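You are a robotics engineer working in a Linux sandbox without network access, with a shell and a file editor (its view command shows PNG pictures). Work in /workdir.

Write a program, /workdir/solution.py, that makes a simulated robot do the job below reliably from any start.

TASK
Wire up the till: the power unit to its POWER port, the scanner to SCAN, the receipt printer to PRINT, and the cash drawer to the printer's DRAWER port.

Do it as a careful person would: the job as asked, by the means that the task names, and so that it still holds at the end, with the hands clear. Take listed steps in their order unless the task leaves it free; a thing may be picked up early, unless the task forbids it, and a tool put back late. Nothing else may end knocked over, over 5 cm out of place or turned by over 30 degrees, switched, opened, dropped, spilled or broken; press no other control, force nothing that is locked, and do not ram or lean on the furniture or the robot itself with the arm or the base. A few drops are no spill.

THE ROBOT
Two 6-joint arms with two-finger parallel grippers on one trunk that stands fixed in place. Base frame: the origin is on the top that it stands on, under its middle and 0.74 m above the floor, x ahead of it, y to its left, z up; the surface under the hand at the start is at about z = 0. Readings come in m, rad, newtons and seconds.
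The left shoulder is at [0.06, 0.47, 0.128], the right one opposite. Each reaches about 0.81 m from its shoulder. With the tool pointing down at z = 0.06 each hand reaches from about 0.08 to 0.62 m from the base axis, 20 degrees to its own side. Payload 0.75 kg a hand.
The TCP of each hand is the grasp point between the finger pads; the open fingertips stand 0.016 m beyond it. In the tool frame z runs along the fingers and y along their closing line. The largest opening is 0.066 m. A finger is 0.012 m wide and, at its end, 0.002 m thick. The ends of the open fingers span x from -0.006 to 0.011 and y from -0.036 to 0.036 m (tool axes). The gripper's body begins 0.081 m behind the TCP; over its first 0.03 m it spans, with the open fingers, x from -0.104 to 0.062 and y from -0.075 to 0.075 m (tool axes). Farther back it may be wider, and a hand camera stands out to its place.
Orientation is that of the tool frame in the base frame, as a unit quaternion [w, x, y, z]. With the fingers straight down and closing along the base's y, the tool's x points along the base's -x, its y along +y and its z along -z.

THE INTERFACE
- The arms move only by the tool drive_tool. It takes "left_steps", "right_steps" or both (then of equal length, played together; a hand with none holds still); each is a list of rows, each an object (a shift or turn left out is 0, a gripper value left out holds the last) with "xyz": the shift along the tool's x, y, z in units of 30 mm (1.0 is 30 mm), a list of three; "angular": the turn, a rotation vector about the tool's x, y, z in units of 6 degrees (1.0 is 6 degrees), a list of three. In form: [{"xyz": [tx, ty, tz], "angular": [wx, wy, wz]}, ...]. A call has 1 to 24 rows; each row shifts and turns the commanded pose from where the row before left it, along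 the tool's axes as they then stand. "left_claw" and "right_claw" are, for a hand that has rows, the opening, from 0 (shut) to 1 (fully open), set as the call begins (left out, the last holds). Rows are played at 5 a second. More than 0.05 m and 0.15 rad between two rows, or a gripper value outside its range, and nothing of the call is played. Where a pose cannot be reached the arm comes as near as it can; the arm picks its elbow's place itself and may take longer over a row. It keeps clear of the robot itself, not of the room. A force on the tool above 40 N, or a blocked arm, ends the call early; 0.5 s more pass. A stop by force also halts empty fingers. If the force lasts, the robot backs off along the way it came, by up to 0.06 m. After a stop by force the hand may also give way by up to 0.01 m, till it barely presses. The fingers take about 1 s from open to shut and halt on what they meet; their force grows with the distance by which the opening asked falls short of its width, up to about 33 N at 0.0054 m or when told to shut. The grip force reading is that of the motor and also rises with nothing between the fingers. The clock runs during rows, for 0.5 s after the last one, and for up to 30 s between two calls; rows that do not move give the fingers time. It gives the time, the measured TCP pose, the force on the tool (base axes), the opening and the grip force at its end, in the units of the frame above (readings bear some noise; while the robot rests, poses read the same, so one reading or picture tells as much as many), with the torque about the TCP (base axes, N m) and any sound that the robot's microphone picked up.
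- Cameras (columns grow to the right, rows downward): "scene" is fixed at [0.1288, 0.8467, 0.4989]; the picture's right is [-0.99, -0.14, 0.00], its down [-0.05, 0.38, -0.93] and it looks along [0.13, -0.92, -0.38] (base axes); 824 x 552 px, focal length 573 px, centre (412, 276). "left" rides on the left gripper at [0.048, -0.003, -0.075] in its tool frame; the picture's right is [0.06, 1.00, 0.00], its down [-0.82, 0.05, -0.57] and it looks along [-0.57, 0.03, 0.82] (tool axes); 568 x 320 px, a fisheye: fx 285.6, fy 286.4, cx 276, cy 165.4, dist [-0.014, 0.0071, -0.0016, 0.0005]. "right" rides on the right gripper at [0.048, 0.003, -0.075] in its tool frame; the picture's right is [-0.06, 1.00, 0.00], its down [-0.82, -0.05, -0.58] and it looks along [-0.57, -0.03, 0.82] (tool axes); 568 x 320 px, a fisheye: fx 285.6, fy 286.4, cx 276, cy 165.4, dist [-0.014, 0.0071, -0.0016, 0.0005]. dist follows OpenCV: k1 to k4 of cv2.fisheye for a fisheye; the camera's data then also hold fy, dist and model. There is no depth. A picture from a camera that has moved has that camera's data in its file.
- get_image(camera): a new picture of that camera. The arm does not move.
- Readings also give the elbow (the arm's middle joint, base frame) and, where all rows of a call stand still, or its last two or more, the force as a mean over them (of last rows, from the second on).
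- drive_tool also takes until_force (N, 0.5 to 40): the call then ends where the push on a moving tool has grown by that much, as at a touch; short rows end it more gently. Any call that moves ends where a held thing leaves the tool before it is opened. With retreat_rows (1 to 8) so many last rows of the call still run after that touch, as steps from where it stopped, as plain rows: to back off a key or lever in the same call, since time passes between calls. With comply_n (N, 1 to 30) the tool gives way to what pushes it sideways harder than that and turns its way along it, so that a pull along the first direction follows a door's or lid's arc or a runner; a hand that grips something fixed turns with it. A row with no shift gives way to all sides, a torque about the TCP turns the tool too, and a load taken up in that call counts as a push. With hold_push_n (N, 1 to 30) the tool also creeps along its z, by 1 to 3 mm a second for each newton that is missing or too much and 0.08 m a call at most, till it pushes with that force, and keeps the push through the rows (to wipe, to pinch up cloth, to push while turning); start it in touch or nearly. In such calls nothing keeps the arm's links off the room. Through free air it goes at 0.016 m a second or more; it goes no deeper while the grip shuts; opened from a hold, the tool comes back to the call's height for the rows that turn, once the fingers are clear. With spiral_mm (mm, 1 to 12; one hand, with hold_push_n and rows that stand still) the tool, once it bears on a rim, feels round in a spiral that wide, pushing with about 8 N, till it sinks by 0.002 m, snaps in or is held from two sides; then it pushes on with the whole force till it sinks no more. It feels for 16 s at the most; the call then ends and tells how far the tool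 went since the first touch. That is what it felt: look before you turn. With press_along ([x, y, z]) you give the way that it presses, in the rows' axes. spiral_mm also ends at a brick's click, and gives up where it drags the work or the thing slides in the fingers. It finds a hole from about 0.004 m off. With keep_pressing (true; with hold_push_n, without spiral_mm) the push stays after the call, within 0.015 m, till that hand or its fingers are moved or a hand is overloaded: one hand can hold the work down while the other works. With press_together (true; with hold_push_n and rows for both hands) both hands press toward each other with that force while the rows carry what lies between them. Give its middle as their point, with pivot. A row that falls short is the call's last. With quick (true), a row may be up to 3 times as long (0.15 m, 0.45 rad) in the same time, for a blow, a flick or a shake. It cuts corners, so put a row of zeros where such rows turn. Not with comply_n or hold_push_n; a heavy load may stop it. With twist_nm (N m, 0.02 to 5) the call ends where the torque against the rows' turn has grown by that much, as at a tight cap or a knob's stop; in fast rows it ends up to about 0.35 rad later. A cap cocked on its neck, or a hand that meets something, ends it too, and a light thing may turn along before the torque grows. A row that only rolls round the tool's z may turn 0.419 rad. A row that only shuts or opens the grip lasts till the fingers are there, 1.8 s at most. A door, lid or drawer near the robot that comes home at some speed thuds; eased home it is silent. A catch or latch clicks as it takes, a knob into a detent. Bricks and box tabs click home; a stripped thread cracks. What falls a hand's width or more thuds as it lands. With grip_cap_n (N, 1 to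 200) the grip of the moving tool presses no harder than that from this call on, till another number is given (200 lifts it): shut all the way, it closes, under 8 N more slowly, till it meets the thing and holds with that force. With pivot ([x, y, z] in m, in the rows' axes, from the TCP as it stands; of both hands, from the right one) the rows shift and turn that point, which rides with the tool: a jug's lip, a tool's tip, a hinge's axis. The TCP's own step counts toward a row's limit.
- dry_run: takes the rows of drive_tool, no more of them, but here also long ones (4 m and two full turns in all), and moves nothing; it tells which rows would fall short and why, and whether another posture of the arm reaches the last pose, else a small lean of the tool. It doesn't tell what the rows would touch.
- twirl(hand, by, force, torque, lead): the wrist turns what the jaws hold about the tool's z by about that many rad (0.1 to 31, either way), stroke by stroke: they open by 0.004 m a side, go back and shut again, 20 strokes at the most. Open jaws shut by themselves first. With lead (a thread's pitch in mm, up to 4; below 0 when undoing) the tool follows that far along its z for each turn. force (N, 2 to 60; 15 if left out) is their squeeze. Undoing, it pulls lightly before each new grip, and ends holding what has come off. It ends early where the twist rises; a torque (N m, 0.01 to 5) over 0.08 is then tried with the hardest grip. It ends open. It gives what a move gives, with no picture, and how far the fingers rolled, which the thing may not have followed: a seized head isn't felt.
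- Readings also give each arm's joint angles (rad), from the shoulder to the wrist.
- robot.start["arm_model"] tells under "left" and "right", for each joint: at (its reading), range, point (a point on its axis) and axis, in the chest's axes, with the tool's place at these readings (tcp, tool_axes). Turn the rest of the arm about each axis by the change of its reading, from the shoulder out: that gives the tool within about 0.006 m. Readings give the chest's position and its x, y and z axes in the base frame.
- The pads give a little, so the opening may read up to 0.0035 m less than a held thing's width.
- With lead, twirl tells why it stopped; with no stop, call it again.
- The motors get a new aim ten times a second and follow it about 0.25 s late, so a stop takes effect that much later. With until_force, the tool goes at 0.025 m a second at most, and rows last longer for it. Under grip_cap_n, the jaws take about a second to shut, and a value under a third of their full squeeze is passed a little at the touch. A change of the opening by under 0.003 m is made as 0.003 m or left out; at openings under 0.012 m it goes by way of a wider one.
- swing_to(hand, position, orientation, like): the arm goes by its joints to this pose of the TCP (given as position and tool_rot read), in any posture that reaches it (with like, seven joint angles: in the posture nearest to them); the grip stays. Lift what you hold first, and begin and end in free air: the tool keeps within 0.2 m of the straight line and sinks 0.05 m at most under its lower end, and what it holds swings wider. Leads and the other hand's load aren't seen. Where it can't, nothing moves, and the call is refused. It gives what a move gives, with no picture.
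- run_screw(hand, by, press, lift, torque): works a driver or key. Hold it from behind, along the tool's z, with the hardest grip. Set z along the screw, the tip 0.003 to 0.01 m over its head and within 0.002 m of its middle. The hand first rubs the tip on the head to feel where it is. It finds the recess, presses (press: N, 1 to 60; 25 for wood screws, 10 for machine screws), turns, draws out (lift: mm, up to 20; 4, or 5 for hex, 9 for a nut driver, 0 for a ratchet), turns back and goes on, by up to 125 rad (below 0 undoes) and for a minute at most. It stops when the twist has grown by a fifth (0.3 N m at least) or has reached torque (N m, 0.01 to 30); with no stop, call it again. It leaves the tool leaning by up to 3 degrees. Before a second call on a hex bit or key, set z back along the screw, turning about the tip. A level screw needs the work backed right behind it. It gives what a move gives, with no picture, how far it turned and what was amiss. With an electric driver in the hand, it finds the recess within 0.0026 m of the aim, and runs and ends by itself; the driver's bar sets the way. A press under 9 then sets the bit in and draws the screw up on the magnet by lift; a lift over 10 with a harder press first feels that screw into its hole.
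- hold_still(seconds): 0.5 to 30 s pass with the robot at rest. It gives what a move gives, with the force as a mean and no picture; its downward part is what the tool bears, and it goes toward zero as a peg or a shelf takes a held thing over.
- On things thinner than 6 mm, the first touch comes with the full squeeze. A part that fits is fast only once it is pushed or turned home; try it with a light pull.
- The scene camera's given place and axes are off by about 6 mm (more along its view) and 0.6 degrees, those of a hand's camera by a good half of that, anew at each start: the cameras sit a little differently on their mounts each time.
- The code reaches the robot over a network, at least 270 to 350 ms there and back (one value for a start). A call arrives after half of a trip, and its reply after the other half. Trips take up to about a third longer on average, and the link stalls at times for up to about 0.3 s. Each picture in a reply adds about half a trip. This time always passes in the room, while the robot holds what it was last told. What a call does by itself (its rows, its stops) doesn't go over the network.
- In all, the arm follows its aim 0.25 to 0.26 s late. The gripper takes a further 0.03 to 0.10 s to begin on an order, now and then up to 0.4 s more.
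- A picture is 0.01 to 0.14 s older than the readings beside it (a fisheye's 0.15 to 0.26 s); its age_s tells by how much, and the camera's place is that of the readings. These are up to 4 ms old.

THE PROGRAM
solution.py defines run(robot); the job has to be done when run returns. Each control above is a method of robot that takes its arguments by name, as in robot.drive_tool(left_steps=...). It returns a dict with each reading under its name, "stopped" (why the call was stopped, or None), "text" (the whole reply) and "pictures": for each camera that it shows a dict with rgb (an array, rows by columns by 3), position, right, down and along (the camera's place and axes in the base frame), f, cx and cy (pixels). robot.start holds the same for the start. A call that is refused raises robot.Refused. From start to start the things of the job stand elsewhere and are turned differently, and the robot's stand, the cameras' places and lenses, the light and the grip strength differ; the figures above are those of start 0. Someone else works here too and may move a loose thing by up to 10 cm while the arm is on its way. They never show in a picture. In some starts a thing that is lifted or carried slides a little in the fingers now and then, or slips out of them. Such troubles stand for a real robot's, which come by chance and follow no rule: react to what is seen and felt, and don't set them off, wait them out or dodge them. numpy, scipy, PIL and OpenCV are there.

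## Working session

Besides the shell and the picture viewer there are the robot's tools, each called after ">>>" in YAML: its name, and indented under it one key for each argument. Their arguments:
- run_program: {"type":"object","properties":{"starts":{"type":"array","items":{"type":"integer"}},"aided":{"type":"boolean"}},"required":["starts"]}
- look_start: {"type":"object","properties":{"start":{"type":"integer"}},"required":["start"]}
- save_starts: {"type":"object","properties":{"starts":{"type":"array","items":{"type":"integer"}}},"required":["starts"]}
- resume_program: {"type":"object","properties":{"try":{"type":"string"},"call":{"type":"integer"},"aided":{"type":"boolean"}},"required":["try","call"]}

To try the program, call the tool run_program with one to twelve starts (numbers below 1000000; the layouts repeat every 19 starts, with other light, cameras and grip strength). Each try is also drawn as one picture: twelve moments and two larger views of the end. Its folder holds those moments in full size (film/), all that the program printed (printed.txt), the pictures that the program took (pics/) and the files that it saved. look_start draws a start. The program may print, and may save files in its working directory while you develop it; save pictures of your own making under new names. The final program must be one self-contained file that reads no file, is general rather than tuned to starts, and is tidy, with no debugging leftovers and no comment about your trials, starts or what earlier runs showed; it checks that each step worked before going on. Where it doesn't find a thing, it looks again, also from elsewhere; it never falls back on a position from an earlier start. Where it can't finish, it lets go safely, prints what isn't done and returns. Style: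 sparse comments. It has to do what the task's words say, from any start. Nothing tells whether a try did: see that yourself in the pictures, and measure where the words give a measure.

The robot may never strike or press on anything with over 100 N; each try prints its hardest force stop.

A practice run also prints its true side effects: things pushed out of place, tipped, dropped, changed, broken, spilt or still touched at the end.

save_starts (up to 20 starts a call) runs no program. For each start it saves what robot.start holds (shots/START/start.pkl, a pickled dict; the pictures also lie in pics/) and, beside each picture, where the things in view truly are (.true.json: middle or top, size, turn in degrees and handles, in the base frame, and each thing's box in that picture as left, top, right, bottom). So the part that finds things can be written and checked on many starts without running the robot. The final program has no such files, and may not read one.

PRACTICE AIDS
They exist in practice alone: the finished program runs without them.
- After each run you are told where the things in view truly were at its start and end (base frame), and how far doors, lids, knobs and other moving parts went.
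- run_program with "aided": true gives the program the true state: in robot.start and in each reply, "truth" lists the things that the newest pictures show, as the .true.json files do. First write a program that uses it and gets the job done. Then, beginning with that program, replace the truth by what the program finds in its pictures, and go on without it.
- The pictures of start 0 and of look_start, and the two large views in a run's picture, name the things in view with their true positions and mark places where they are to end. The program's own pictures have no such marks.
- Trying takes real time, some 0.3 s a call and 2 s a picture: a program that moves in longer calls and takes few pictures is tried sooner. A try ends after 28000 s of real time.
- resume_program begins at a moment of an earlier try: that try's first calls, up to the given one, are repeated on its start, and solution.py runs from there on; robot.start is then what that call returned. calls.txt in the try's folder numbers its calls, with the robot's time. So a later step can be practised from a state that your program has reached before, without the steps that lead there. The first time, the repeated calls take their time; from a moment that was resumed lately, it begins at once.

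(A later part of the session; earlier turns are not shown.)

View /workdir/view/a.jpg

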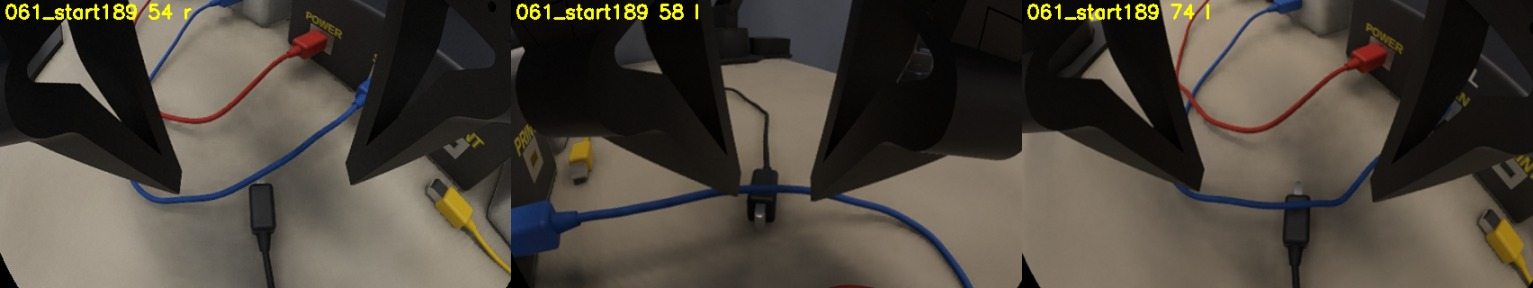

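```bash
cd /workdir; wc -l src/*.py; cat src/f_job.py
```

```text
   82 src/a_geom.py
  198 src/b_face.py
  280 src/c_plug.py
  131 src/d_arm.py
  256 src/e_rig.py
  760 src/f_job.py
 1707 total
# ---------------------------------------------------------------- the job
LEADS = (('red', 'OUT', 'POWER'), ('blue', 'SCANNER', 'SCAN'),
         ('black', 'PRINTER', 'PRINT'), ('yellow', 'LOCK', 'DRAWER'))
PINCH = np.array([0.004, 0, 0.011])
TETHER = 0.38
# A plug whose best grasp costs more than this is first pulled free by its cable.
AWKWARD = 5.5
# Kinds of grasps: the places along the plug, the tilts and the skews, each best first.
FOR_A_PORT = (-0.003, 0.001, -0.008), (32, 28, 24, 40, 16), (0, 12, -12, 24, -24)
FOR_A_MOVE = (-0.003, 0.007, -0.009), (20, 35, 5, -15), (0, 12, -12, 24, -24, 38, -38)
BY_THE_NOSE = (-0.012,), (30, 22, 40), (0, 12, -12)
PATCH = [v.ravel() for v in np.meshgrid(*[np.linspace(-1, 1, 11)] * 2)]
PIECE = np.outer(np.linspace(-0.007, 0.007, 8), [1, 0, 0])
HOME = {colour: length + 0.001 for colour, length in TIP.items()}


def grasp_pose(plug, along, skew, tilt, lean, gap, height):
    """The tool pinching a lying plug `along` from its middle, with the fingertips `height` over its underside."""
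    M = tool_pose(0, 0, 0, heading(plug) + skew, tilt, lean)
    corners = [(x, side * (gap / 2 + 0.001), 0.016) for x in (-0.005, 0.0105) for side in (1, -1)]
    lowest = apply(M, corners)[:, 2].min()
    place = apply(plug, (along, 0, 0))
    z = max(place[2] - LYING, 0) + height - lowest
    M[:3, 3] = *(place - apply(M, PINCH))[:2], z
    return M


# The tool of a hand that takes a plug over, in the plug's frame.
TAKING = shift(z=-LYING) @ grasp_pose(shift(z=LYING), -0.008, 0, 32, 0, 0.027, 0.002)


def laid_flat(plug, yaw):
    return frame(rot(2, np.radians(yaw)), (*plug[:2, 3], LYING))


def wariness(grasp, tried):
    """The cost of a grasp for being like ones that were tried before."""
    return sum(2 / (1 + norm(to_vector(inv(F) @ grasp) / np.repeat((0.008, 0.2), 3)) ** 2) for F in tried)


def squared(held):
    """A plug's pose in the tool once the pads have lined it up."""
    x, y = held[:3, 0] * [1, 0, 1], (0, np.sign(held[1, 1]), 0)
    x /= norm(x)
    return frame(np.c_[x, y, np.cross(x, y)], held[:3, 3] * [1, 0, 1])


def is_sideways(arm):
    """Whether the fingers hold a plug by its top and underside."""
    return 0.013 < arm.gap < 0.0145


class Job(Rig):

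    def __init__(self, robot):
        super().__init__(robot)
        self.pictures = []
        self.home = set()
        self.random = np.random.default_rng(0)
        self.forget()

    def forget(self):
        """Clears the record of grasps, cable pinches and toppled plugs that is kept for the lead at hand."""
        self.tried, self.pinched, self.toppled = [], [], []

    def seat(self, port, colour, depth=None):
        """The pose of a plug whose tip is `depth` inside a port, or fully home."""
        return self.port(port) @ shift((HOME[colour] if depth is None else depth) - TIP[colour] - BODY[0] / 2)

    # ---- finding

    def scan(self, arm, colour, expected=None):
        """Takes a picture and returns the loose plugs of a colour in it."""
        pic = self.look(arm)
        for port, each in self.seated.items():
            pic['free'] &= 1 - silhouette(pic, self.seat(port, each), 1.25 * BOX)
        plugs = {c: find_plugs(pic, c, self.row[0, 3] - 0.003, expected if c == colour else None) for c in TIP}
        # A black plug in the place of a coloured one is its shadow.
        coloured = plugs['red'] + plugs['blue'] + plugs['yellow']
        plugs['black'] = [M for M in plugs['black'] if all(norm((M - P)[:3, 3]) > 0.014 for P in coloured)]
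        self.pictures.append(dict(pic, plugs=plugs))
        return plugs[colour]

    def search(self, colour, y, wanted):
        """Looks over the counter, beginning round y, until so many loose plugs of a colour are seen."""
        front, plugs = self.row[0, 3], []
        views = [(front - 0.10, y, 0.22, 0), (front - 0.2, y, 0.22, 0), (front - 0.10, y - 0.15, 0.2, 0),
                 (front - 0.10, y + 0.15, 0.2, 0), (0.1, y, 0.22, 0)]
        views += [(x, 0.2 * side, 0.2, yaw * side) for side in (np.sign(y), -np.sign(y))
                  for x, yaw in ((0.14, 120), (0.2, 90))]
        views += [(x, across, 0.17, yaw) for across in sorted(np.arange(-0.4, 0.45, 0.16), key=lambda v: abs(v - y))
                  for x, yaw in ((front - 0.08, 90 * np.sign(-across)), (0.16, 0), (front - 0.06, 0))]
        for x, across, z, yaw in views:
            across = np.clip(across, -0.36, 0.36) + self.random.uniform(-0.01, 0.01)
            arms = self.arms if across > 0 else self.arms[::-1]
            arm = next((a for a in arms for tilt, drop in ((0, 0), (0, 0.06), (15, 0.08))
                        if self.travel(a, tool_pose(x, across, z - drop, yaw, tilt))), None)
            if arm:
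                for M in self.scan(arm, colour):
                    plugs = [P for P in plugs if norm(P[:3, 3] - M[:3, 3]) > 0.016] + [M]
            if len(plugs) >= wanted:
                break
        return plugs

    def hover(self, arm, place, distances):
        """Brings the camera over a place, facing along it if it can."""
        views = sorted(itertools.product((0, 15, 30, 45), (0, 20, -20, 45, -45, 90, -90), distances),
                       key=lambda view: view[0] / 15 + abs(view[1]) / 25 + abs(view[2] - distances[0]) * 20)
        return any(self.travel(arm, tool_pose(*place[:3, 3], heading(place) + turn, tilt) @ shift(z=-distance))
                   for tilt, turn, distance in views)

    def inspect(self, arm, colour, plug):
        """Looks at a plug and the cable behind it from close above, and returns the plug's pose."""
        if self.hover(arm, plug @ shift(-0.08), (0.12, 0.15, 0.09)):
            self.scan(arm, colour)
        for turn in (0, 0.7, -0.7):
            if self.hover(arm, plug @ frame(rot(2, turn)), (0.09, 0.12)):
                found = [M for M in self.scan(arm, colour, plug) if norm((M - plug)[:3, 3]) < 0.13]
                if found:
                    return min(found, key=lambda M: norm((M - plug)[:3, 3]))
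        self.tried.append(plug)
        raise Trouble('the plug is not where it was seen')

    def sampler(self, measure):
        """A function that reads a measure of the latest pictures at points in the room."""
        layers = [(pic, inv(pic['camera']), measure(pic)) for pic in self.pictures[-4:]]

        def read(points):
            values = np.full(len(points), 0.1)
            for pic, to_camera, layer in layers:
                uv = project(pic, apply(to_camera, points))[None]
                seen = sample(pic['free'], uv, cv2.INTER_NEAREST)[0] > 0
                values[seen] = sample(layer, uv)[0, seen]
            return values

        return read

    def crowding(self, plug, colour, whole_lead=False):
        """A function that tells how much of some points is covered by anything but this plug (or its lead)."""
        def others(pic):
            own = silhouette(pic, plug, 1.15 * BOX, BOX * (1, 0.5, 0.6) - (0.028, 0, 0.001)) | whole_lead
            nose = silhouette(pic, plug, BOX * (0.6, 1, 0.9) + (0.023, 0, 0))
            ignored = {'black': nose, colour: own | nose}
            return np.max([lead_cover(pic, c) * (1 - ignored.get(c, 0)) for c in TIP], 0)

        read, neighbours = self.sampler(others), []
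        for c, M in [(c, M) for pic in self.pictures[-4:] for c in TIP for M in pic['plugs'][c]]:
            if c != colour or norm(M[:3, 3] - plug[:3, 3]) > 0.016:
                neighbours = [P for P in neighbours if norm(P[:3, 3] - M[:3, 3]) > 0.014] + [M]

        def covered(points):
            values = read(points)
            for M in neighbours:
                x, y, _ = apply(inv(M), points).T
                values[(abs(x - 0.004) < 0.026) & (abs(y) < 0.009)] = 3
            return values.mean()

        return covered

    def trace(self, colour, plug):
        """Follows the cable behind a plug: the length up to, and a level frame at, each centimetre of it."""
        read = self.sampler(lambda pic: lead_cover(pic, colour))
        site = frame(rot(2, np.radians(heading(plug))), (*plug[:2, 3], CABLE)) @ shift(-0.03)
        for length in np.arange(0.04, 0.165, 0.01):
            bends = [(site @ frame(rot(2, a)) @ shift(-0.01), a) for a in np.radians(np.arange(-30, 31, 5))]
            site = max(bends, key=lambda bend: read(apply(bend[0], PIECE)).mean() - 0.2 * abs(bend[1]))[0]
            yield length, site

    def loops_round(self, colour, plug):
        """The plugged leads between whose ports a plug lies, except those that its own lead has to cross."""
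        spans = {c: sorted(self.port(p)[1, 3] for p in ports) for c, *ports in LEADS}
        return {c for c, (low, high) in spans.items() if c != colour and c in self.seated.values()
                and low - 0.04 < plug[1, 3] < high and not any(low < y < high for y in spans[colour])}

    def snag(self, colour, plug):
        """How far behind a plug a lead lies across it, or a plugged one that it would hook; 0 if none does."""
        spine = apply(plug, np.linspace((-0.026, 0, 0.005), (0.012, 0, 0.005), 39))
        crossed = self.sampler(lambda pic: other_leads(pic, colour))(spine).max() > 0.8
        readers = [self.sampler(lambda pic: lead_cover(pic, c)) for c in self.loops_round(colour, plug)]
        return max((length for length, site in self.trace(colour, plug) for read in readers
                    if read(apply(site, 1.5 * PIECE + (0.012, 0, 0))).max() > 0.8), default=0.03 * crossed)

    # ---- planning

    def port_path(self, arm, colour, port, held, room=0.004):
        """The arm's joints in front of a port and at it, if it can put a plug in that it holds so."""
        path = [arm.joints_for(self.seat(port, colour, depth) @ inv(held)) for depth in (-0.022, HOME[colour])]
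        if all(q is not None for q in path) and self.is_clear(arm, path, 0.028, room, 0.005):
            return path
        return None

    def carry_legs(self, arm, start, end):
        """The legs of a low move between two tool poses that keeps off the devices, or None."""
        a, b = arm.numbers(start), arm.numbers(end)
        ways = sorted(itertools.product((0.06, 0.09, 0.04, 0.12, 0.02), (0.02, 0.045, 0.07, 0), (0.5, 0, 1)),
                      key=lambda way: abs(way[0] - 0.07) + 2 * (way[1] or 0.1) + 0.05 * abs(way[2] - 0.5))
        asked = 0
        for back, rise, late in ways:
            x, z = self.row[0, 3] - back, max(a[2], b[2]) + rise
            over_a, over_b = np.r_[min(a[0], x), a[1], z, a[3:]], np.r_[min(b[0], x), b[1], z, b[3:]]
            turn = [] if late == 0.5 else [np.r_[over_b[:3], a[3:]] if late else np.r_[over_a[:3], b[3:]]]
            stops, legs = [a, over_a, *turn, over_b, b], []
            for A, B in zip(stops, stops[1:]):
                legs.append(arm.line(tool_pose(*A), tool_pose(*B), 0.014))
                room = 0 if A is a else 0.004 if B is b or not rise else 0.01
                if not self.is_clear(arm, legs[-1], 0.018, room, -0.002):
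                    break
            else:
                if self.accepts(arm, sum(legs, [])):
                    return legs
                asked += 1
                if asked == 4:
                    break
        return None

    def approach(self, arm, grasp, width):
        """The arm's joints on the way down to a grasp and up again, if it keeps clear."""
        poses = grasp @ shift(z=-0.045), grasp @ shift(z=-0.02), grasp, shift(z=0.03) @ grasp
        path = [arm.joints_for(M) for M in poses]
        return path if all(q is not None for q in path) and self.is_clear(arm, path, width, 0.006, -1) else None

    def grasps(self, arm, colour, plug, port, covered, kind=None):
        """Ways to take a plug, best first: (cost, tool pose, opening, joints). With no port, just to move it."""
        alongs, tilts, skews = kind or (FOR_A_PORT if port else FOR_A_MOVE)
        failed = sum(norm(F[:2, 3] - plug[:2, 3]) < 0.025 for F in self.tried)
        choices = []
        for along, skew in itertools.product(alongs, skews):
            width = 0.027 + 0.0003 * abs(skew)
            M, (x, y) = plug @ frame(rot(2, np.radians(skew)), (along, 0, 0)), PATCH
            between = covered(apply(M, np.c_[0.012 * x + 0.003, 0.007 * y, 0 * x + 0.008]))
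            beside = max(covered(apply(M, np.c_[0.008 * x - 0.001, side * width / 2 + 0.005 * y, 0 * x - 0.003]))
                         for side in (1, -1))
            for tilt, lean in itertools.product(tilts, (0, 8, -8, 16, -16)):
                M = grasp_pose(plug, along, skew, tilt, lean, width, 0.0042 if beside > 0.1 else 0.002)
                cost = abs(along - alongs[0]) * 120 + abs(tilt - tilts[0]) / 12 + 7 * beside + 40 * between
                cost += abs(skew / 12) ** 1.6 + abs(lean / 8) ** 1.6 + 3 * failed + wariness(M, self.tried)
                choices.append((cost, M, width))
        for cost, M, width in sorted(choices, key=lambda choice: choice[0]):
            path = self.approach(arm, M, width)
            if path and port:
                held = squared(inv(M) @ plug)
                goal = self.port_path(arm, colour, port, held)
                # The plug may tip a little in the fingers.
                tipped = (self.port_path(arm, colour, port, held @ frame(rot(1, a)), 0.002) for a in (0.06, -0.06))
                path = goal and all(tipped) and abs(goal[0][5] - path[2][5]) < 3.6 and path + goal
            if path:
                yield cost, M, width, path

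    def pinches(self, arm, colour, plug, covered, beyond):
        """Ways to take a plug's cable beyond some length, best first: (length, cable frame, tool pose, opening)."""
        read, choices = self.sampler(lambda pic: lead_cover(pic, colour)), []
        sites = [(length, site) for length, site in self.trace(colour, plug)
                 if length > beyond and read(apply(site, PIECE)).mean() > 0.6]
        for (length, site), skew in itertools.product(sites, (0, 20, -20, 40, -40, 55, -55)):
            width, (x, y) = 0.018 + 0.0002 * abs(skew), PATCH
            jaws = np.c_[0.01 * x, (width / 2 + 0.004) * y, 0 * x]
            crowd = covered(apply(site @ frame(rot(2, np.radians(skew))), jaws))
            for tilt, lean in itertools.product((10, 25, -10, 35), (0, 8, -8, 16, -16)):
                M = grasp_pose(site, 0, skew, tilt, lean, width, -0.0005)
                cost = 20 * length + abs(skew) / 25 + abs(lean) / 6 + abs(tilt - 10) / 20
                choices.append((cost + 25 * crowd + 2 * wariness(M, self.pinched), length, site, M, width))
        for _, length, site, M, width in sorted(choices, key=lambda choice: choice[0]):
            if self.approach(arm, M, width):
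                note('pinch', _, length, site[:3, 3] * 1000, heading(site), arm.numbers(M)[3:])
                yield length, site, M, width

    def best_grasp(self, arm, colour, plug, port, covered):
< truncated lines 276-502 >
..., port)
            if short > 0.003 and (askew or attempt % 2):
                self.withdraw(arm, tip)
                self.insert(arm, colour, port)
            else:
                self.press(arm, colour, port, tip)
                self.release(arm)
        raise Trouble(f'no plug is home in {port}')

    def is_toppled(self, plug):
        """Whether a plug was found to lie on its side."""
        return any(norm((M - plug)[:3, 3]) < 0.03 for M in self.toppled)

    def anchors(self, colour):
        return [self.seat(port, colour) for port, each in self.seated.items() if each == colour]

    def is_slack(self, colour, place, length=0):
        """Whether the part of a lead that is `length` behind its loose plug can be brought to a place."""
        return all(norm((place - anchor)[:3, 3]) < TETHER - length for anchor in self.anchors(colour))

    def good_spots(self, colour, port, spots, covered, toppled=False):
        """Of some (cost, pose) for a plug, those from which it can be taken to its port, best first."""
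        patch = np.c_[0.028 * PATCH[0] + 0.003, 0.024 * PATCH[1], 0 * PATCH[0] - 0.004]
        spots = [(cost + 25 * covered(apply(M, patch)), M) for cost, M in spots
                 if M[0, 3] < self.row[0, 3] - 0.07 and self.is_slack(colour, M)]
        return (M for _, M in sorted(spots, key=lambda spot: spot[0]) if self.is_handy(colour, M, port, toppled))

    def move_aside(self, arm, colour, plug, port, toppled=False):
        """Lays a plug down where it can be taken for its port. Returns whether it could."""
        covered = self.crowding(plug, colour)
        _, grasp, width = self.best_grasp(arm, colour, plug, None, covered)
        if grasp is None:
            return False
        held = squared(inv(grasp) @ plug)
        turns = np.array((0, 25, -25, -50, -90)) * np.sign(heading(plug))
        steps = itertools.product(np.arange(-0.09, 0.16, 0.03), np.arange(-0.39, 0.4, 0.03), turns)
        spots = [(10 * np.hypot(x, y) + abs(turn) / 40, shift(x, y) @ laid_flat(plug, heading(plug) + turn))
                 for x, y, turn in steps if np.hypot(x, y) > 0.04]
        for spot in self.good_spots(colour, port, spots, covered, toppled):
            q = arm.joints_for(spot @ inv(held))
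            if (q is not None and self.is_clear(arm, [q], width, 0.008, -1)
                    and self.carry_legs(arm, shift(z=0.02) @ grasp, shift(z=0.012) @ spot @ inv(held))):
                note('aside', spot[:3, 3] * 1000, heading(spot))
                self.pick(arm, colour, plug, grasp, width)
                self.carry(arm, shift(z=0.012) @ spot)
                self.let_go(arm)
                return True
        return False

    def pull_free(self, arm, colour, plug, port, snag):
        """Draws a plug into the open by its raised cable, so that other leads slide off. Returns whether it could."""
        covered = self.crowding(plug, colour, whole_lead=True)
        for length, site, grasp, width in itertools.islice(self.pinches(arm, colour, plug, covered, snag), 25):
            x, y, _ = plug[:3, 3] - site[:3, 3]
            bearing = np.degrees(np.arctan2(y, x))
            spots = [(12 * distance + abs(turn) / 57, laid_flat(plug, bearing + turn) @ shift(-distance))
                     for turn in range(-60, 61, 15) for distance in max(0.05, snag + 0.02) + 0.02 * np.arange(6)]
            spots = [(cost, M) for cost, M in spots
                     if apply(M, (-length, 0, 0))[0] > 0.03 and self.is_slack(colour, M @ shift(-length), length)]
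            for spot in itertools.islice(self.good_spots(colour, port, spots, covered), 12):
                step = apply(spot, (-length, 0, 0))[:2] - site[:2, 3]
                rise = min(0.8 * length, 0.08)
                stops = [shift(*part * step, z) @ grasp
                         for part, z in ((0, 0.008), (0.1, rise), (0.7, rise), (1, 0.008))]
                legs = [arm.line(A, B, 0.01) for A, B in zip(stops, stops[1:])]
                if (all(self.is_clear(arm, leg, width, 0.005, 0) for leg in legs) and self.accepts(arm, sum(legs, []))
                        and self.travel(arm, grasp @ shift(z=-0.045), width)):
                    note('pull', spot[:3, 3] * 1000, heading(spot))
                    self.pinched.append(grasp)
                    self.grip(arm, grasp)
                    for stop in stops:
                        self.glide(arm, stop)
                        note('pulling', arm.gap, arm.force)
                    self.release(arm)
                    return True
        return False

    def meeting(self, giver, colour, plug, grasp, port):
        """A plug's pose in the air as the giver holds it and as the other hand is to take it, or None."""
        taker, held = self.other(giver), squared(inv(grasp) @ plug)
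        places = itertools.product(np.arange(0.15, self.row[0, 3] - 0.08, 0.03), np.arange(-0.2, 0.21, 0.04),
                                   range(-120, 121, 20))
        for x, y, turn in sorted(places, key=lambda v: norm(v[:2] - plug[:2, 3]) + abs(v[2]) / 600):
            M = frame(rot(2, np.radians(heading(plug) + turn)), (x, y, 0.09))
            for roll in (np.pi / 4, -np.pi / 4) if self.is_slack(colour, M, 0.04) else ():
                given, taken = M @ frame(rot(0, roll)), M @ frame(rot(0, -roll))
                tools = given @ inv(held), taken @ TAKING
                giving, taking = ([arm.joints_for(tool @ shift(z=z)) for z in (0.005, -0.055)]
                                  for arm, tool in zip((giver, taker), tools))
                if (all(q is not None for q in giving + taking) and self.is_apart(giver, giving[0], taking[1])
                        and self.is_clear(giver, giving, 0.027, 0.015, 0.04)
                        and self.is_clear(taker, taking, 0.027, 0.015, 0.04)
                        and self.carry_legs(giver, shift(z=0.02) @ grasp, tools[0])
                        and self.carry_legs(taker, tools[1], self.seat(port, colour, -0.022) @ TAKING)):
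                    note('meeting', giver.name, M[:3, 3] * 1000, heading(M), roll)
                    return given, taken
        return None

    def take_over(self, taker, colour, plug):
        """Takes a plug out of the other hand, which then leaves."""
        giver = self.other(taker)
        if not self.travel(taker, plug @ TAKING @ shift(z=-0.055), 0.027):
            raise Trouble('no way to the other hand')
        pic, finger = self.look(taker), FINGER + (0, giver.gap / 2, 0)
        pic['free'] &= 1 - silhouette(pic, giver.tool(), finger, finger * (1, -1, 1))
        M, count, share = fit_outline(pic, inv(pic['camera']) @ plug, np.repeat((0.003, 0.05), 3), plug_outline,
                                      colour, (9, 6, 3, 2))
        note('offered', to_vector(inv(plug) @ pic['camera'] @ M) * 1000, count, share)
        if share > 0.5:
            plug = frame(plug[:3, :3], (pic['camera'] @ M)[:3, 3])
        self.take(taker, plug, plug @ TAKING)
        if not 0.015 < taker.gap < 0.0175:
            self.release(taker)
            raise Trouble('the second hand did not get the plug')
        self.release(giver)
        self.park(giver)

    def hand_over(self, arm, colour, plug, port):
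        """Passes a plug that lies on its side from hand to hand, so that its flanks are held. Returns the taker."""
        self.toppled = [M for M in self.toppled if norm((M - plug)[:3, 3]) > 0.03]
        covered, turned = self.crowding(plug, colour), plug @ frame(rot(2, np.pi))
        options = [(*way[:3], giver) for giver in self.arms if self.port_path(self.other(giver), colour, port, inv(TAKING))
                   for way in itertools.islice(self.grasps(giver, colour, turned, None, covered, BY_THE_NOSE), 2)]
        for cost, grasp, width, giver in sorted(options, key=lambda option: option[0]):
            note('giver', giver.name, cost, giver.numbers(grasp)[3:])
            meeting = self.meeting(giver, colour, plug, grasp, port)
            if meeting:
                self.pick(giver, colour, plug, grasp, width)
                if not is_sideways(giver):
                    return self.let_go(giver)
                self.carry(giver, meeting[0])
                self.take_over(self.other(giver), colour, giver.tool() @ giver.held @ inv(meeting[0]) @ meeting[1])
                return self.other(giver)
        if not self.move_aside(arm, colour, plug, port, toppled=True):
            raise Trouble('the plug lies on its side and cannot be passed on')
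        return None

    def is_handy(self, colour, plug, port, toppled):
        """Whether a plug lying so could be taken with a plain grasp and put into the port, if need be by passing it."""
        for arm, tilt in itertools.product(self.arms, (32, 24)):
            grasp = grasp_pose(plug, *((0.012, 180) if toppled else (-0.003, 0)), tilt, 0, 0.027, 0.002)
            last, held = (self.other(arm), inv(TAKING)) if toppled else (arm, squared(inv(grasp) @ plug))
            q = arm.joints_for(grasp)
            if q is not None and np.all(self.clearance(arm, q, 0.027) > (0.008, -1, 0.045)):
                if self.port_path(last, colour, port, held) and (not toppled or self.approach(arm, grasp, 0.027)):
                    return True
        return False

    def choose_end(self, colour, ports):
        """Finds the loose ends of a lead and picks the easiest: (arm, plug, port)."""
        ports = sorted(ports, key=lambda p: -PORTS[p][0])
        middle = np.mean([self.port(p)[1, 3] for p in ports])
        plugs = sorted(self.search(colour, middle, len(ports)), key=lambda M: -M[1, 3])
        if not plugs:
            raise Trouble(f'no loose {colour} plug was found')
        if len(plugs) >= len(ports) == 2:
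            pairs = [(plugs[0], ports[0]), (plugs[-1], ports[1])]
        else:
            pairs = [(M, ports[0 if heading(M) > 0 else -1]) for M in plugs]
        options = []
        for (plug, port), arm in itertools.product(pairs, self.arms):
            grasps = self.grasps(arm, colour, plug, port, self.crowding(plug, colour))
            cost = min(next(grasps, (np.inf,))[0], AWKWARD + 3)
            reach = norm(plug[:3, 3] - arm.shoulder) + 4 * abs(self.port(port)[1, 3] - arm.shoulder[1])
            # A lead that is pushed rather than pulled can roll its other plug over, or shove it deeper into a loop.
            other = max(self.anchors(colour) or plugs, key=lambda M: norm((M - plug)[:2, 3]))
            pushed = max(norm((other - plug)[:2, 3]) - norm((other - self.port(port))[:2, 3]), 0)
            deeper = self.loops_round(colour, other) & self.loops_round(colour, other @ shift(pushed / 2))
            variety = self.random.uniform(0, 1.5 * max(len(self.tried) - 1, 0))
            cost += 2 * reach + (75 if deeper else 25) * pushed + 20 * self.is_toppled(plug)
            options.append((cost + variety, arm, plug, port))
        note('options', [(round(c, 1), a.name[0], M[:2, 3].round(3).tolist(), round(heading(M)), p) for c, a, M, p in options])
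        return min(options, key=lambda option: option[0])[1:]

    def fetch(self, arm, colour, plug, port):
        """Takes a plug for its port and returns the arm; a plug that lies awkwardly is only moved into the open."""
        cost, grasp, width = self.best_grasp(arm, colour, plug, port, self.crowding(plug, colour))
        note('grasp', colour, port, arm.name, plug[:3, 3] * 1000, heading(plug), cost, None if grasp is None else arm.numbers(grasp)[3:])
        snag = self.snag(colour, plug) if len(self.pinched) < 3 else 0
        for beyond in [snag] * bool(snag) + [0] * bool(cost > AWKWARD + 1.5 * len(self.pinched)):
            note('snag', beyond)
            if any(self.pull_free(a, colour, plug, port, beyond) for a in (arm, self.other(arm))):
                return None
        if grasp is None:
            if self.move_aside(arm, colour, plug, port):
                return None
            self.tried.append(plug)
            raise Trouble('the plug cannot be taken')
        self.pick(arm, colour, plug, grasp, width)
        if is_sideways(arm):
            note('SIDE')
            self.toppled.append(plug)
            return self.let_go(arm)
        return arm

    def connect_end(self, colour, ports):
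        """One attempt at one loose end of a lead."""
        arm, plug, port = self.choose_end(colour, ports)
        plug = self.inspect(arm, colour, plug)
        arm = (self.hand_over if self.is_toppled(plug) else self.fetch)(arm, colour, plug, port)
        if arm is None:
            return
        self.check_hold(arm, colour)
        if self.port_path(arm, colour, port, arm.held, 0.002) is None:
            raise Trouble('the plug cannot be put in the way it is held')
        self.carry(arm, self.seat(port, colour, -0.022))
        try:
            self.insert(arm, colour, port)
        except Trouble as trouble:
            note('TROUBLE', trouble)
            self.recover()
        self.confirm(arm, colour, port)
        self.forget()

    def connect(self, colour, *ports):
        self.forget()
        for _ in range(18):
            missing = [p for p in ports if p not in self.seated]
            if not missing:
                return
            try:
                self.connect_end(colour, missing)
            except Trouble as trouble:
                note('TROUBLE', trouble)
                self.recover()

    def recover(self):
        for arm in self.arms:
            if arm.held is not None or arm.tool()[2, 3] < 0.045:
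                for step in (self.let_go, self.release):
                    try:
                        step(arm)
                        break
                    except Trouble:
                        continue

    def check_all(self):
        """Looks at every plug once more; those that have come out count as loose again."""
        for port in [port for port in PORTS if port in self.seated]:
            try:
                self.confirm(self.left if self.port(port)[1, 3] > 0.04 else self.right, self.seated[port], port)
            except Trouble as trouble:
                note('TROUBLE', trouble)
                self.recover()


def run(robot):
    job = Job(robot)
    try:
        for arm in (job.right, job.left):
            job.calibrate(arm)
        note('calib', job.row[:3, 3] * 1000, [(a.errors * 1000).round() for a in job.arms], [a.eye for a in job.arms])
        for _ in range(3):
            for lead in LEADS:
                job.connect(*lead)
            job.check_all()
            if len(job.home) == len(PORTS):
                break
    except Trouble as trouble:
        print('Stopped:', trouble)
    for arm in job.arms:
        try:
            job.park(arm)
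        except Trouble as trouble:
            print(f'The {arm.name} arm is not parked: {trouble}')
    missing = [port for _, *ports in LEADS for port in ports if port not in job.home]
    print('Not plugged in: ' + ', '.join(missing) if missing else 'All four leads are plugged in.')
```

```bash
cd /workdir; sed -n 274,505p src/f_job.py
```

```text
                return cost, M, width
        return np.inf, None, None

    # ---- handling

    def grip(self, arm, grasp):
        """Goes down from above a grasp and closes the fingers. Returns where the tool then was."""
        self.pictures = []
        self.glide(arm, grasp @ shift(z=-0.024))
        self.glide(arm, grasp @ shift(z=-0.009))
        for _ in range(2):
            self.creep(arm, (grasp - arm.tool())[:3, 3])
            note('descent', (arm.tool() - grasp)[:3, 3] * 1000, arm.force)
            if not 0.001 < arm.tool()[2, 3] - grasp[2, 3] < 0.0045:
                break
        reached = arm.tool()
        if norm((reached - grasp)[:3, 3]) > 0.0055 or reached[2, 3] - grasp[2, 3] > 0.0045:
            raise Trouble('the fingers did not get down')
        self.play(arm, [], 0, rest=5)
        note('gap', arm.gap)
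        return reached

    def take(self, arm, plug, grasp):
        arm.held = squared(inv(self.grip(arm, grasp)) @ plug)
        if arm.gap < 0.003:
            raise Trouble('the fingers missed the plug')

    def pick(self, arm, colour, plug, grasp, width):
        """Takes a lying plug and lifts it a little."""
        self.tried.append(grasp)
        if not self.travel(arm, grasp @ shift(z=-0.045), width):
            raise Trouble('no way to the plug')
        seen, share = fit_lying(unhidden(self.look(arm), colour), colour, plug)
        moved = to_vector(inv(plug) @ seen)
        note('hover', moved * 1000, share)
        if share < 0.3 or norm(moved[:2]) > 0.007 or abs(moved[5]) > 0.2:
            raise Trouble('the plug has moved')
        self.take(arm, seen, shift(*(seen - plug)[:2, 3]) @ grasp)
        self.glide(arm, shift(z=0.02) @ arm.tool())

    def refit_held(self, arm, colour, pic):
        """Measures how the plug sits in the fingers, where it may have slid. Returns how well its outline fits."""
        if arm.gap < 0.012:
            raise Trouble('the plug has slipped')
        eye = arm.camera_in_tool()
        M, support = fit_held(pic, colour, inv(eye) @ arm.held)
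        note('held', arm.gap, to_vector(inv(arm.held) @ eye @ M) * 1000, support)
        if support >= 10:
            arm.held = eye @ M
        return support

    def check_hold(self, arm, colour):
        """Makes sure that the fingers hold the plug as planned, and no other lead with it."""
        pic, planned, tries = self.look(arm), arm.held, len(self.tried)
        support = self.refit_held(arm, colour, pic)
        between = silhouette(pic, pic['camera'] @ inv(arm.camera_in_tool()) @ arm.held, 0.8 * BOX) & pic['free']
        foreign = other_leads(pic, colour)[between > 0].sum() / (between.sum() + 1)
        slid = norm((arm.held - planned)[:3, 3])
        note('hold', support, foreign, arm.gap, slid)
        square = 0.015 < arm.gap < 0.01605 + 0.0002 * tries and slid < 0.0045 + 0.0005 * tries
        if support < 12 or foreign > 0.06 or not square:
            raise Trouble('the fingers do not hold the plug alone and squarely')

    def carry(self, arm, goal):
        """Brings the held plug to the pose `goal`."""
        legs = self.carry_legs(arm, arm.tool(arm.aim), goal @ inv(arm.held))
        if legs is None:
            raise Trouble('no way to carry the plug')
        for leg in legs:
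            self.play(arm, leg, rest=0)
            if arm.gap < 0.012:
                raise Trouble('the plug has slipped out')

    def let_go(self, arm):
        """Sets down what the hand holds, opens it and draws it back."""
        if arm.held is not None and arm.gap > 0.003:
            tip = apply(arm.tool() @ arm.held, (0.03, 0, 0))
            if tip[0] > self.row[0, 3] - 0.015:
                self.glide(arm, shift(self.row[0, 3] - 0.02 - tip[0]) @ arm.tool())
            lowest = min(apply(arm.tool() @ arm.held, HULL)[:, 2].min(), self.clearance(arm, arm.q, 0.027)[1])
            self.glide(arm, shift(z=0.002 - lowest) @ arm.tool())
        self.release(arm)

    def release(self, arm):
        arm.held = None
        self.pictures = []
        self.play(arm, [], 0.027, rest=3)
        for away in (arm.tool() @ shift(z=-0.045), shift(z=0.04) @ arm.tool(), shift(-0.02, 0, 0.02) @ arm.tool()):
            path = arm.line(arm.tool(), away, 0.012)
            if self.is_clear(arm, path, 0.027, min(0.003, self.clearance(arm, arm.q, 0.027)[0] - 0.001), -1):
                return self.play(arm, path)

    def tip_pose(self, arm, colour, port):
        """Sees where the held plug's tip is, in the port's frame."""
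        pic = self.look(arm)
        if colour == 'black':
            pic['free'] &= 1 - silhouette(pic, self.port(port), *dark_edges(port))
        self.refit_held(arm, colour, pic)
        camera = inv(self.row) @ pic['camera']
        fit = locate_camera(pic, camera, 6, (0.002, 0.005))
        if fit:
            note('face', to_vector(inv(camera) @ fit[0]) * 1000, fit[2])
            camera = fit[0]
        plug = self.row @ camera @ inv(arm.camera_in_tool()) @ arm.held
        return inv(self.port(port)) @ plug @ shift(BODY[0] / 2 + TIP[colour])

    def tracker(self, arm, colour, port):
        """Looks at the held plug and returns a function that gives its tip's pose from the joint readings."""
        in_tool = inv(arm.tool()) @ self.port(port) @ self.tip_pose(arm, colour, port)
        return lambda: inv(self.port(port)) @ arm.tool() @ in_tool

    def align(self, arm, colour, port, offset):
        """Brings the tip just before the hole and returns its tracker."""
        tip = self.tracker(arm, colour, port)
        for depth in (-0.012, -0.005) * 3:
            note('tip', to_vector(tip()) * 1000)
            move = self.port(port) @ shift(depth, *offset) @ inv(self.port(port) @ tip())
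            self.glide(arm, move @ arm.tool(), step=0.003)
            tip = self.tracker(arm, colour, port)
            if depth > -0.01 and norm(to_vector(tip())[3:]) < 0.05:
                break
        for attempt in range(6):
            note('tip', to_vector(tip()) * 1000)
            miss = np.r_[-0.001, offset] - tip()[:3, 3]
            if miss[0] < 0.002 and norm(miss[1:]) < 0.0007 + 0.0001 * attempt:
                break
            self.creep(arm, miss * (1, 0.7, 0.7), 0.02 * (miss[0] < 1.5 * norm(miss[1:])))
        return tip

    def press(self, arm, colour, port, tip):
        """Pushes the plug along the port's axis, harder step by step, till it snaps in. Returns whether it is in."""
        aim, q, first = arm.aim, arm.q, tip()
        axes, rates = self.port(port)[:3, :3], arm.rates(arm.q)
        lever = (self.port(port) @ first - arm.tool())[:3, 3]
        load = rates.T @ np.r_[axes[:, 0], np.cross(lever, axes[:, 0])] / STIFFNESS
        roll, yaw = (np.linalg.solve(rates, np.r_[np.cross(lever, w), w]) for w in np.radians(axes.T[::2]))
        rocking = np.repeat([roll + yaw, -roll - yaw, yaw - roll, roll - yaw], 2, 0)
        # The shoulder gives way, and the arm counts as blocked if it lags by more.
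        most = min(28, 0.118 / abs(load).max())
        depths, side, self.snapped = [first[0, 3]], np.zeros(3), False
        for force, rock in ((0, 0), (6, 0), (11, 0), (16, 0), (20, 0.7), (24, 1), (28, 1.5), (28, 2), (28, 2), (36, 2)):
            reach = max(depths[-1], 0.004) - depths[0]
            push = min(force, most * max(1, force / 28)) * load
            goal = aim + push + np.linalg.solve(rates, np.r_[axes @ (side + (reach, 0, 0)), 0, 0, 0])
            aims = [(arm.aim + goal) / 2] + (list(goal + rock * rocking) if rock else []) + [goal]
            try:
                self.play(arm, aims)
            except Trouble:
                note('stop', force, tip()[:3, 3] * 1000, self.snapped)
                return self.snapped or tip()[0, 3] > 0.006
            now = tip()[:3, 3]
            note('press', force, now * 1000, arm.force, self.snapped)
            depths.append(now[0])
            if force < 1:
                first[1:3, 3] = now[1:]
            else:
                side[1:] -= 0.7 * (now - first[:3, 3])[1:]
            stalled = force > 15 and now[0] < max(min(0.0055, depths[1] + 0.001), min(0.0075, depths[1] + 0.0005))
            missed = (stalled and depths[0] < 0.003) or (force > 10 and now[0] < 0.0033)
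            if self.snapped or missed or -arm.force @ axes[:, 0] > 32 or now[0] > HOME[colour] + 0.004:
                break
        self.play(arm, list(np.linspace(arm.aim, arm.q + aim - q, 3)[1:]))
        return self.snapped or (depths[-1] > 0.006 and not missed)

    def withdraw(self, arm, tip):
        self.glide(arm, shift(-0.022 - tip()[0, 3]) @ arm.tool())

    def insert(self, arm, colour, port):
        """Puts the plug that is held in front of a port into it, and lets go."""
        for offset in np.array([(0, 0), (0, -0.7), (0, -1.8), (0, 1.5)]) / 1000:
            tip = self.align(arm, colour, port, offset)
            if self.press(arm, colour, port, tip):
                return self.release(arm)
            self.withdraw(arm, tip)
        raise Trouble('the plug did not find the hole')

    def look_at_port(self, arm, colour, port):
        """The pose of the plug in a port, seen from above; None if there is no plug."""
        seat = self.seat(port, colour)
        for back, tilt in ((0.012, 12), (0.03, 25), (0.04, 35)):
            if self.travel(arm, shift(-back) @ tool_pose(*seat[:3, 3], 0, tilt) @ shift(z=-0.055), 0.04):
                pic = self.look(arm)
                fit = locate_camera(pic, inv(self.row) @ pic['camera'], 6, (0.002, 0.005))
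                camera = self.row @ fit[0] if fit else pic['camera']
                note('port', port)
                M = fit_plugged(pic, colour, inv(camera) @ seat)
                if M is not None:
                    return camera @ M
        return None

    def regrip(self, colour, port, plug):
        """Takes a plug that sticks in a port. Returns the arm that holds it, or None."""
        arms = sorted(self.arms, key=lambda arm: abs(arm.shoulder[1] - plug[1, 3]))
        for distance, arm, tilt in itertools.product((0.045, 0.028), arms, (32, 24, 40)):
            grasp = grasp_pose(plug, -0.003, 0, tilt, 0, 0.027, 0.002)
            if (self.port_path(arm, colour, port, squared(inv(grasp) @ plug))
                    and self.travel(arm, grasp @ shift(z=-distance), 0.027)):
                self.take(arm, plug, grasp)
                return arm
        return None

    def confirm(self, arm, colour, port):
        """Makes sure that the plug in a port is home; if it is not, takes it afresh and pushes again."""
        self.home.discard(port)
        self.seated.pop(port, None)
        for attempt in range(5):
            plug = self.look_at_port(arm, colour, port)
            if plug is None:
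                break
            off = to_vector(inv(self.seat(port, colour)) @ plug)
            short, askew = -off[0], norm(off[4:]) > 0.1
            if short < 0.0022 and not askew:
                self.home.add(port)
            else:
                arm = self.regrip(colour, port, plug)
            if port in self.home or arm is None:
                self.seated[port] = colour
                return
            if attempt == 4:
                break
            tip = self.tracker(arm, colour, port)
            if short > 0.003 and (askew or attempt % 2):
                self.withdraw(arm, tip)
                self.insert(arm, colour, port)
            else:
                self.press(arm, colour, port, tip)
                self.release(arm)
        raise Trouble(f'no plug is home in {port}')

    def is_toppled(self, plug):
        """Whether a plug was found to lie on its side."""
        return any(norm((M - plug)[:3, 3]) < 0.03 for M in self.toppled)
```

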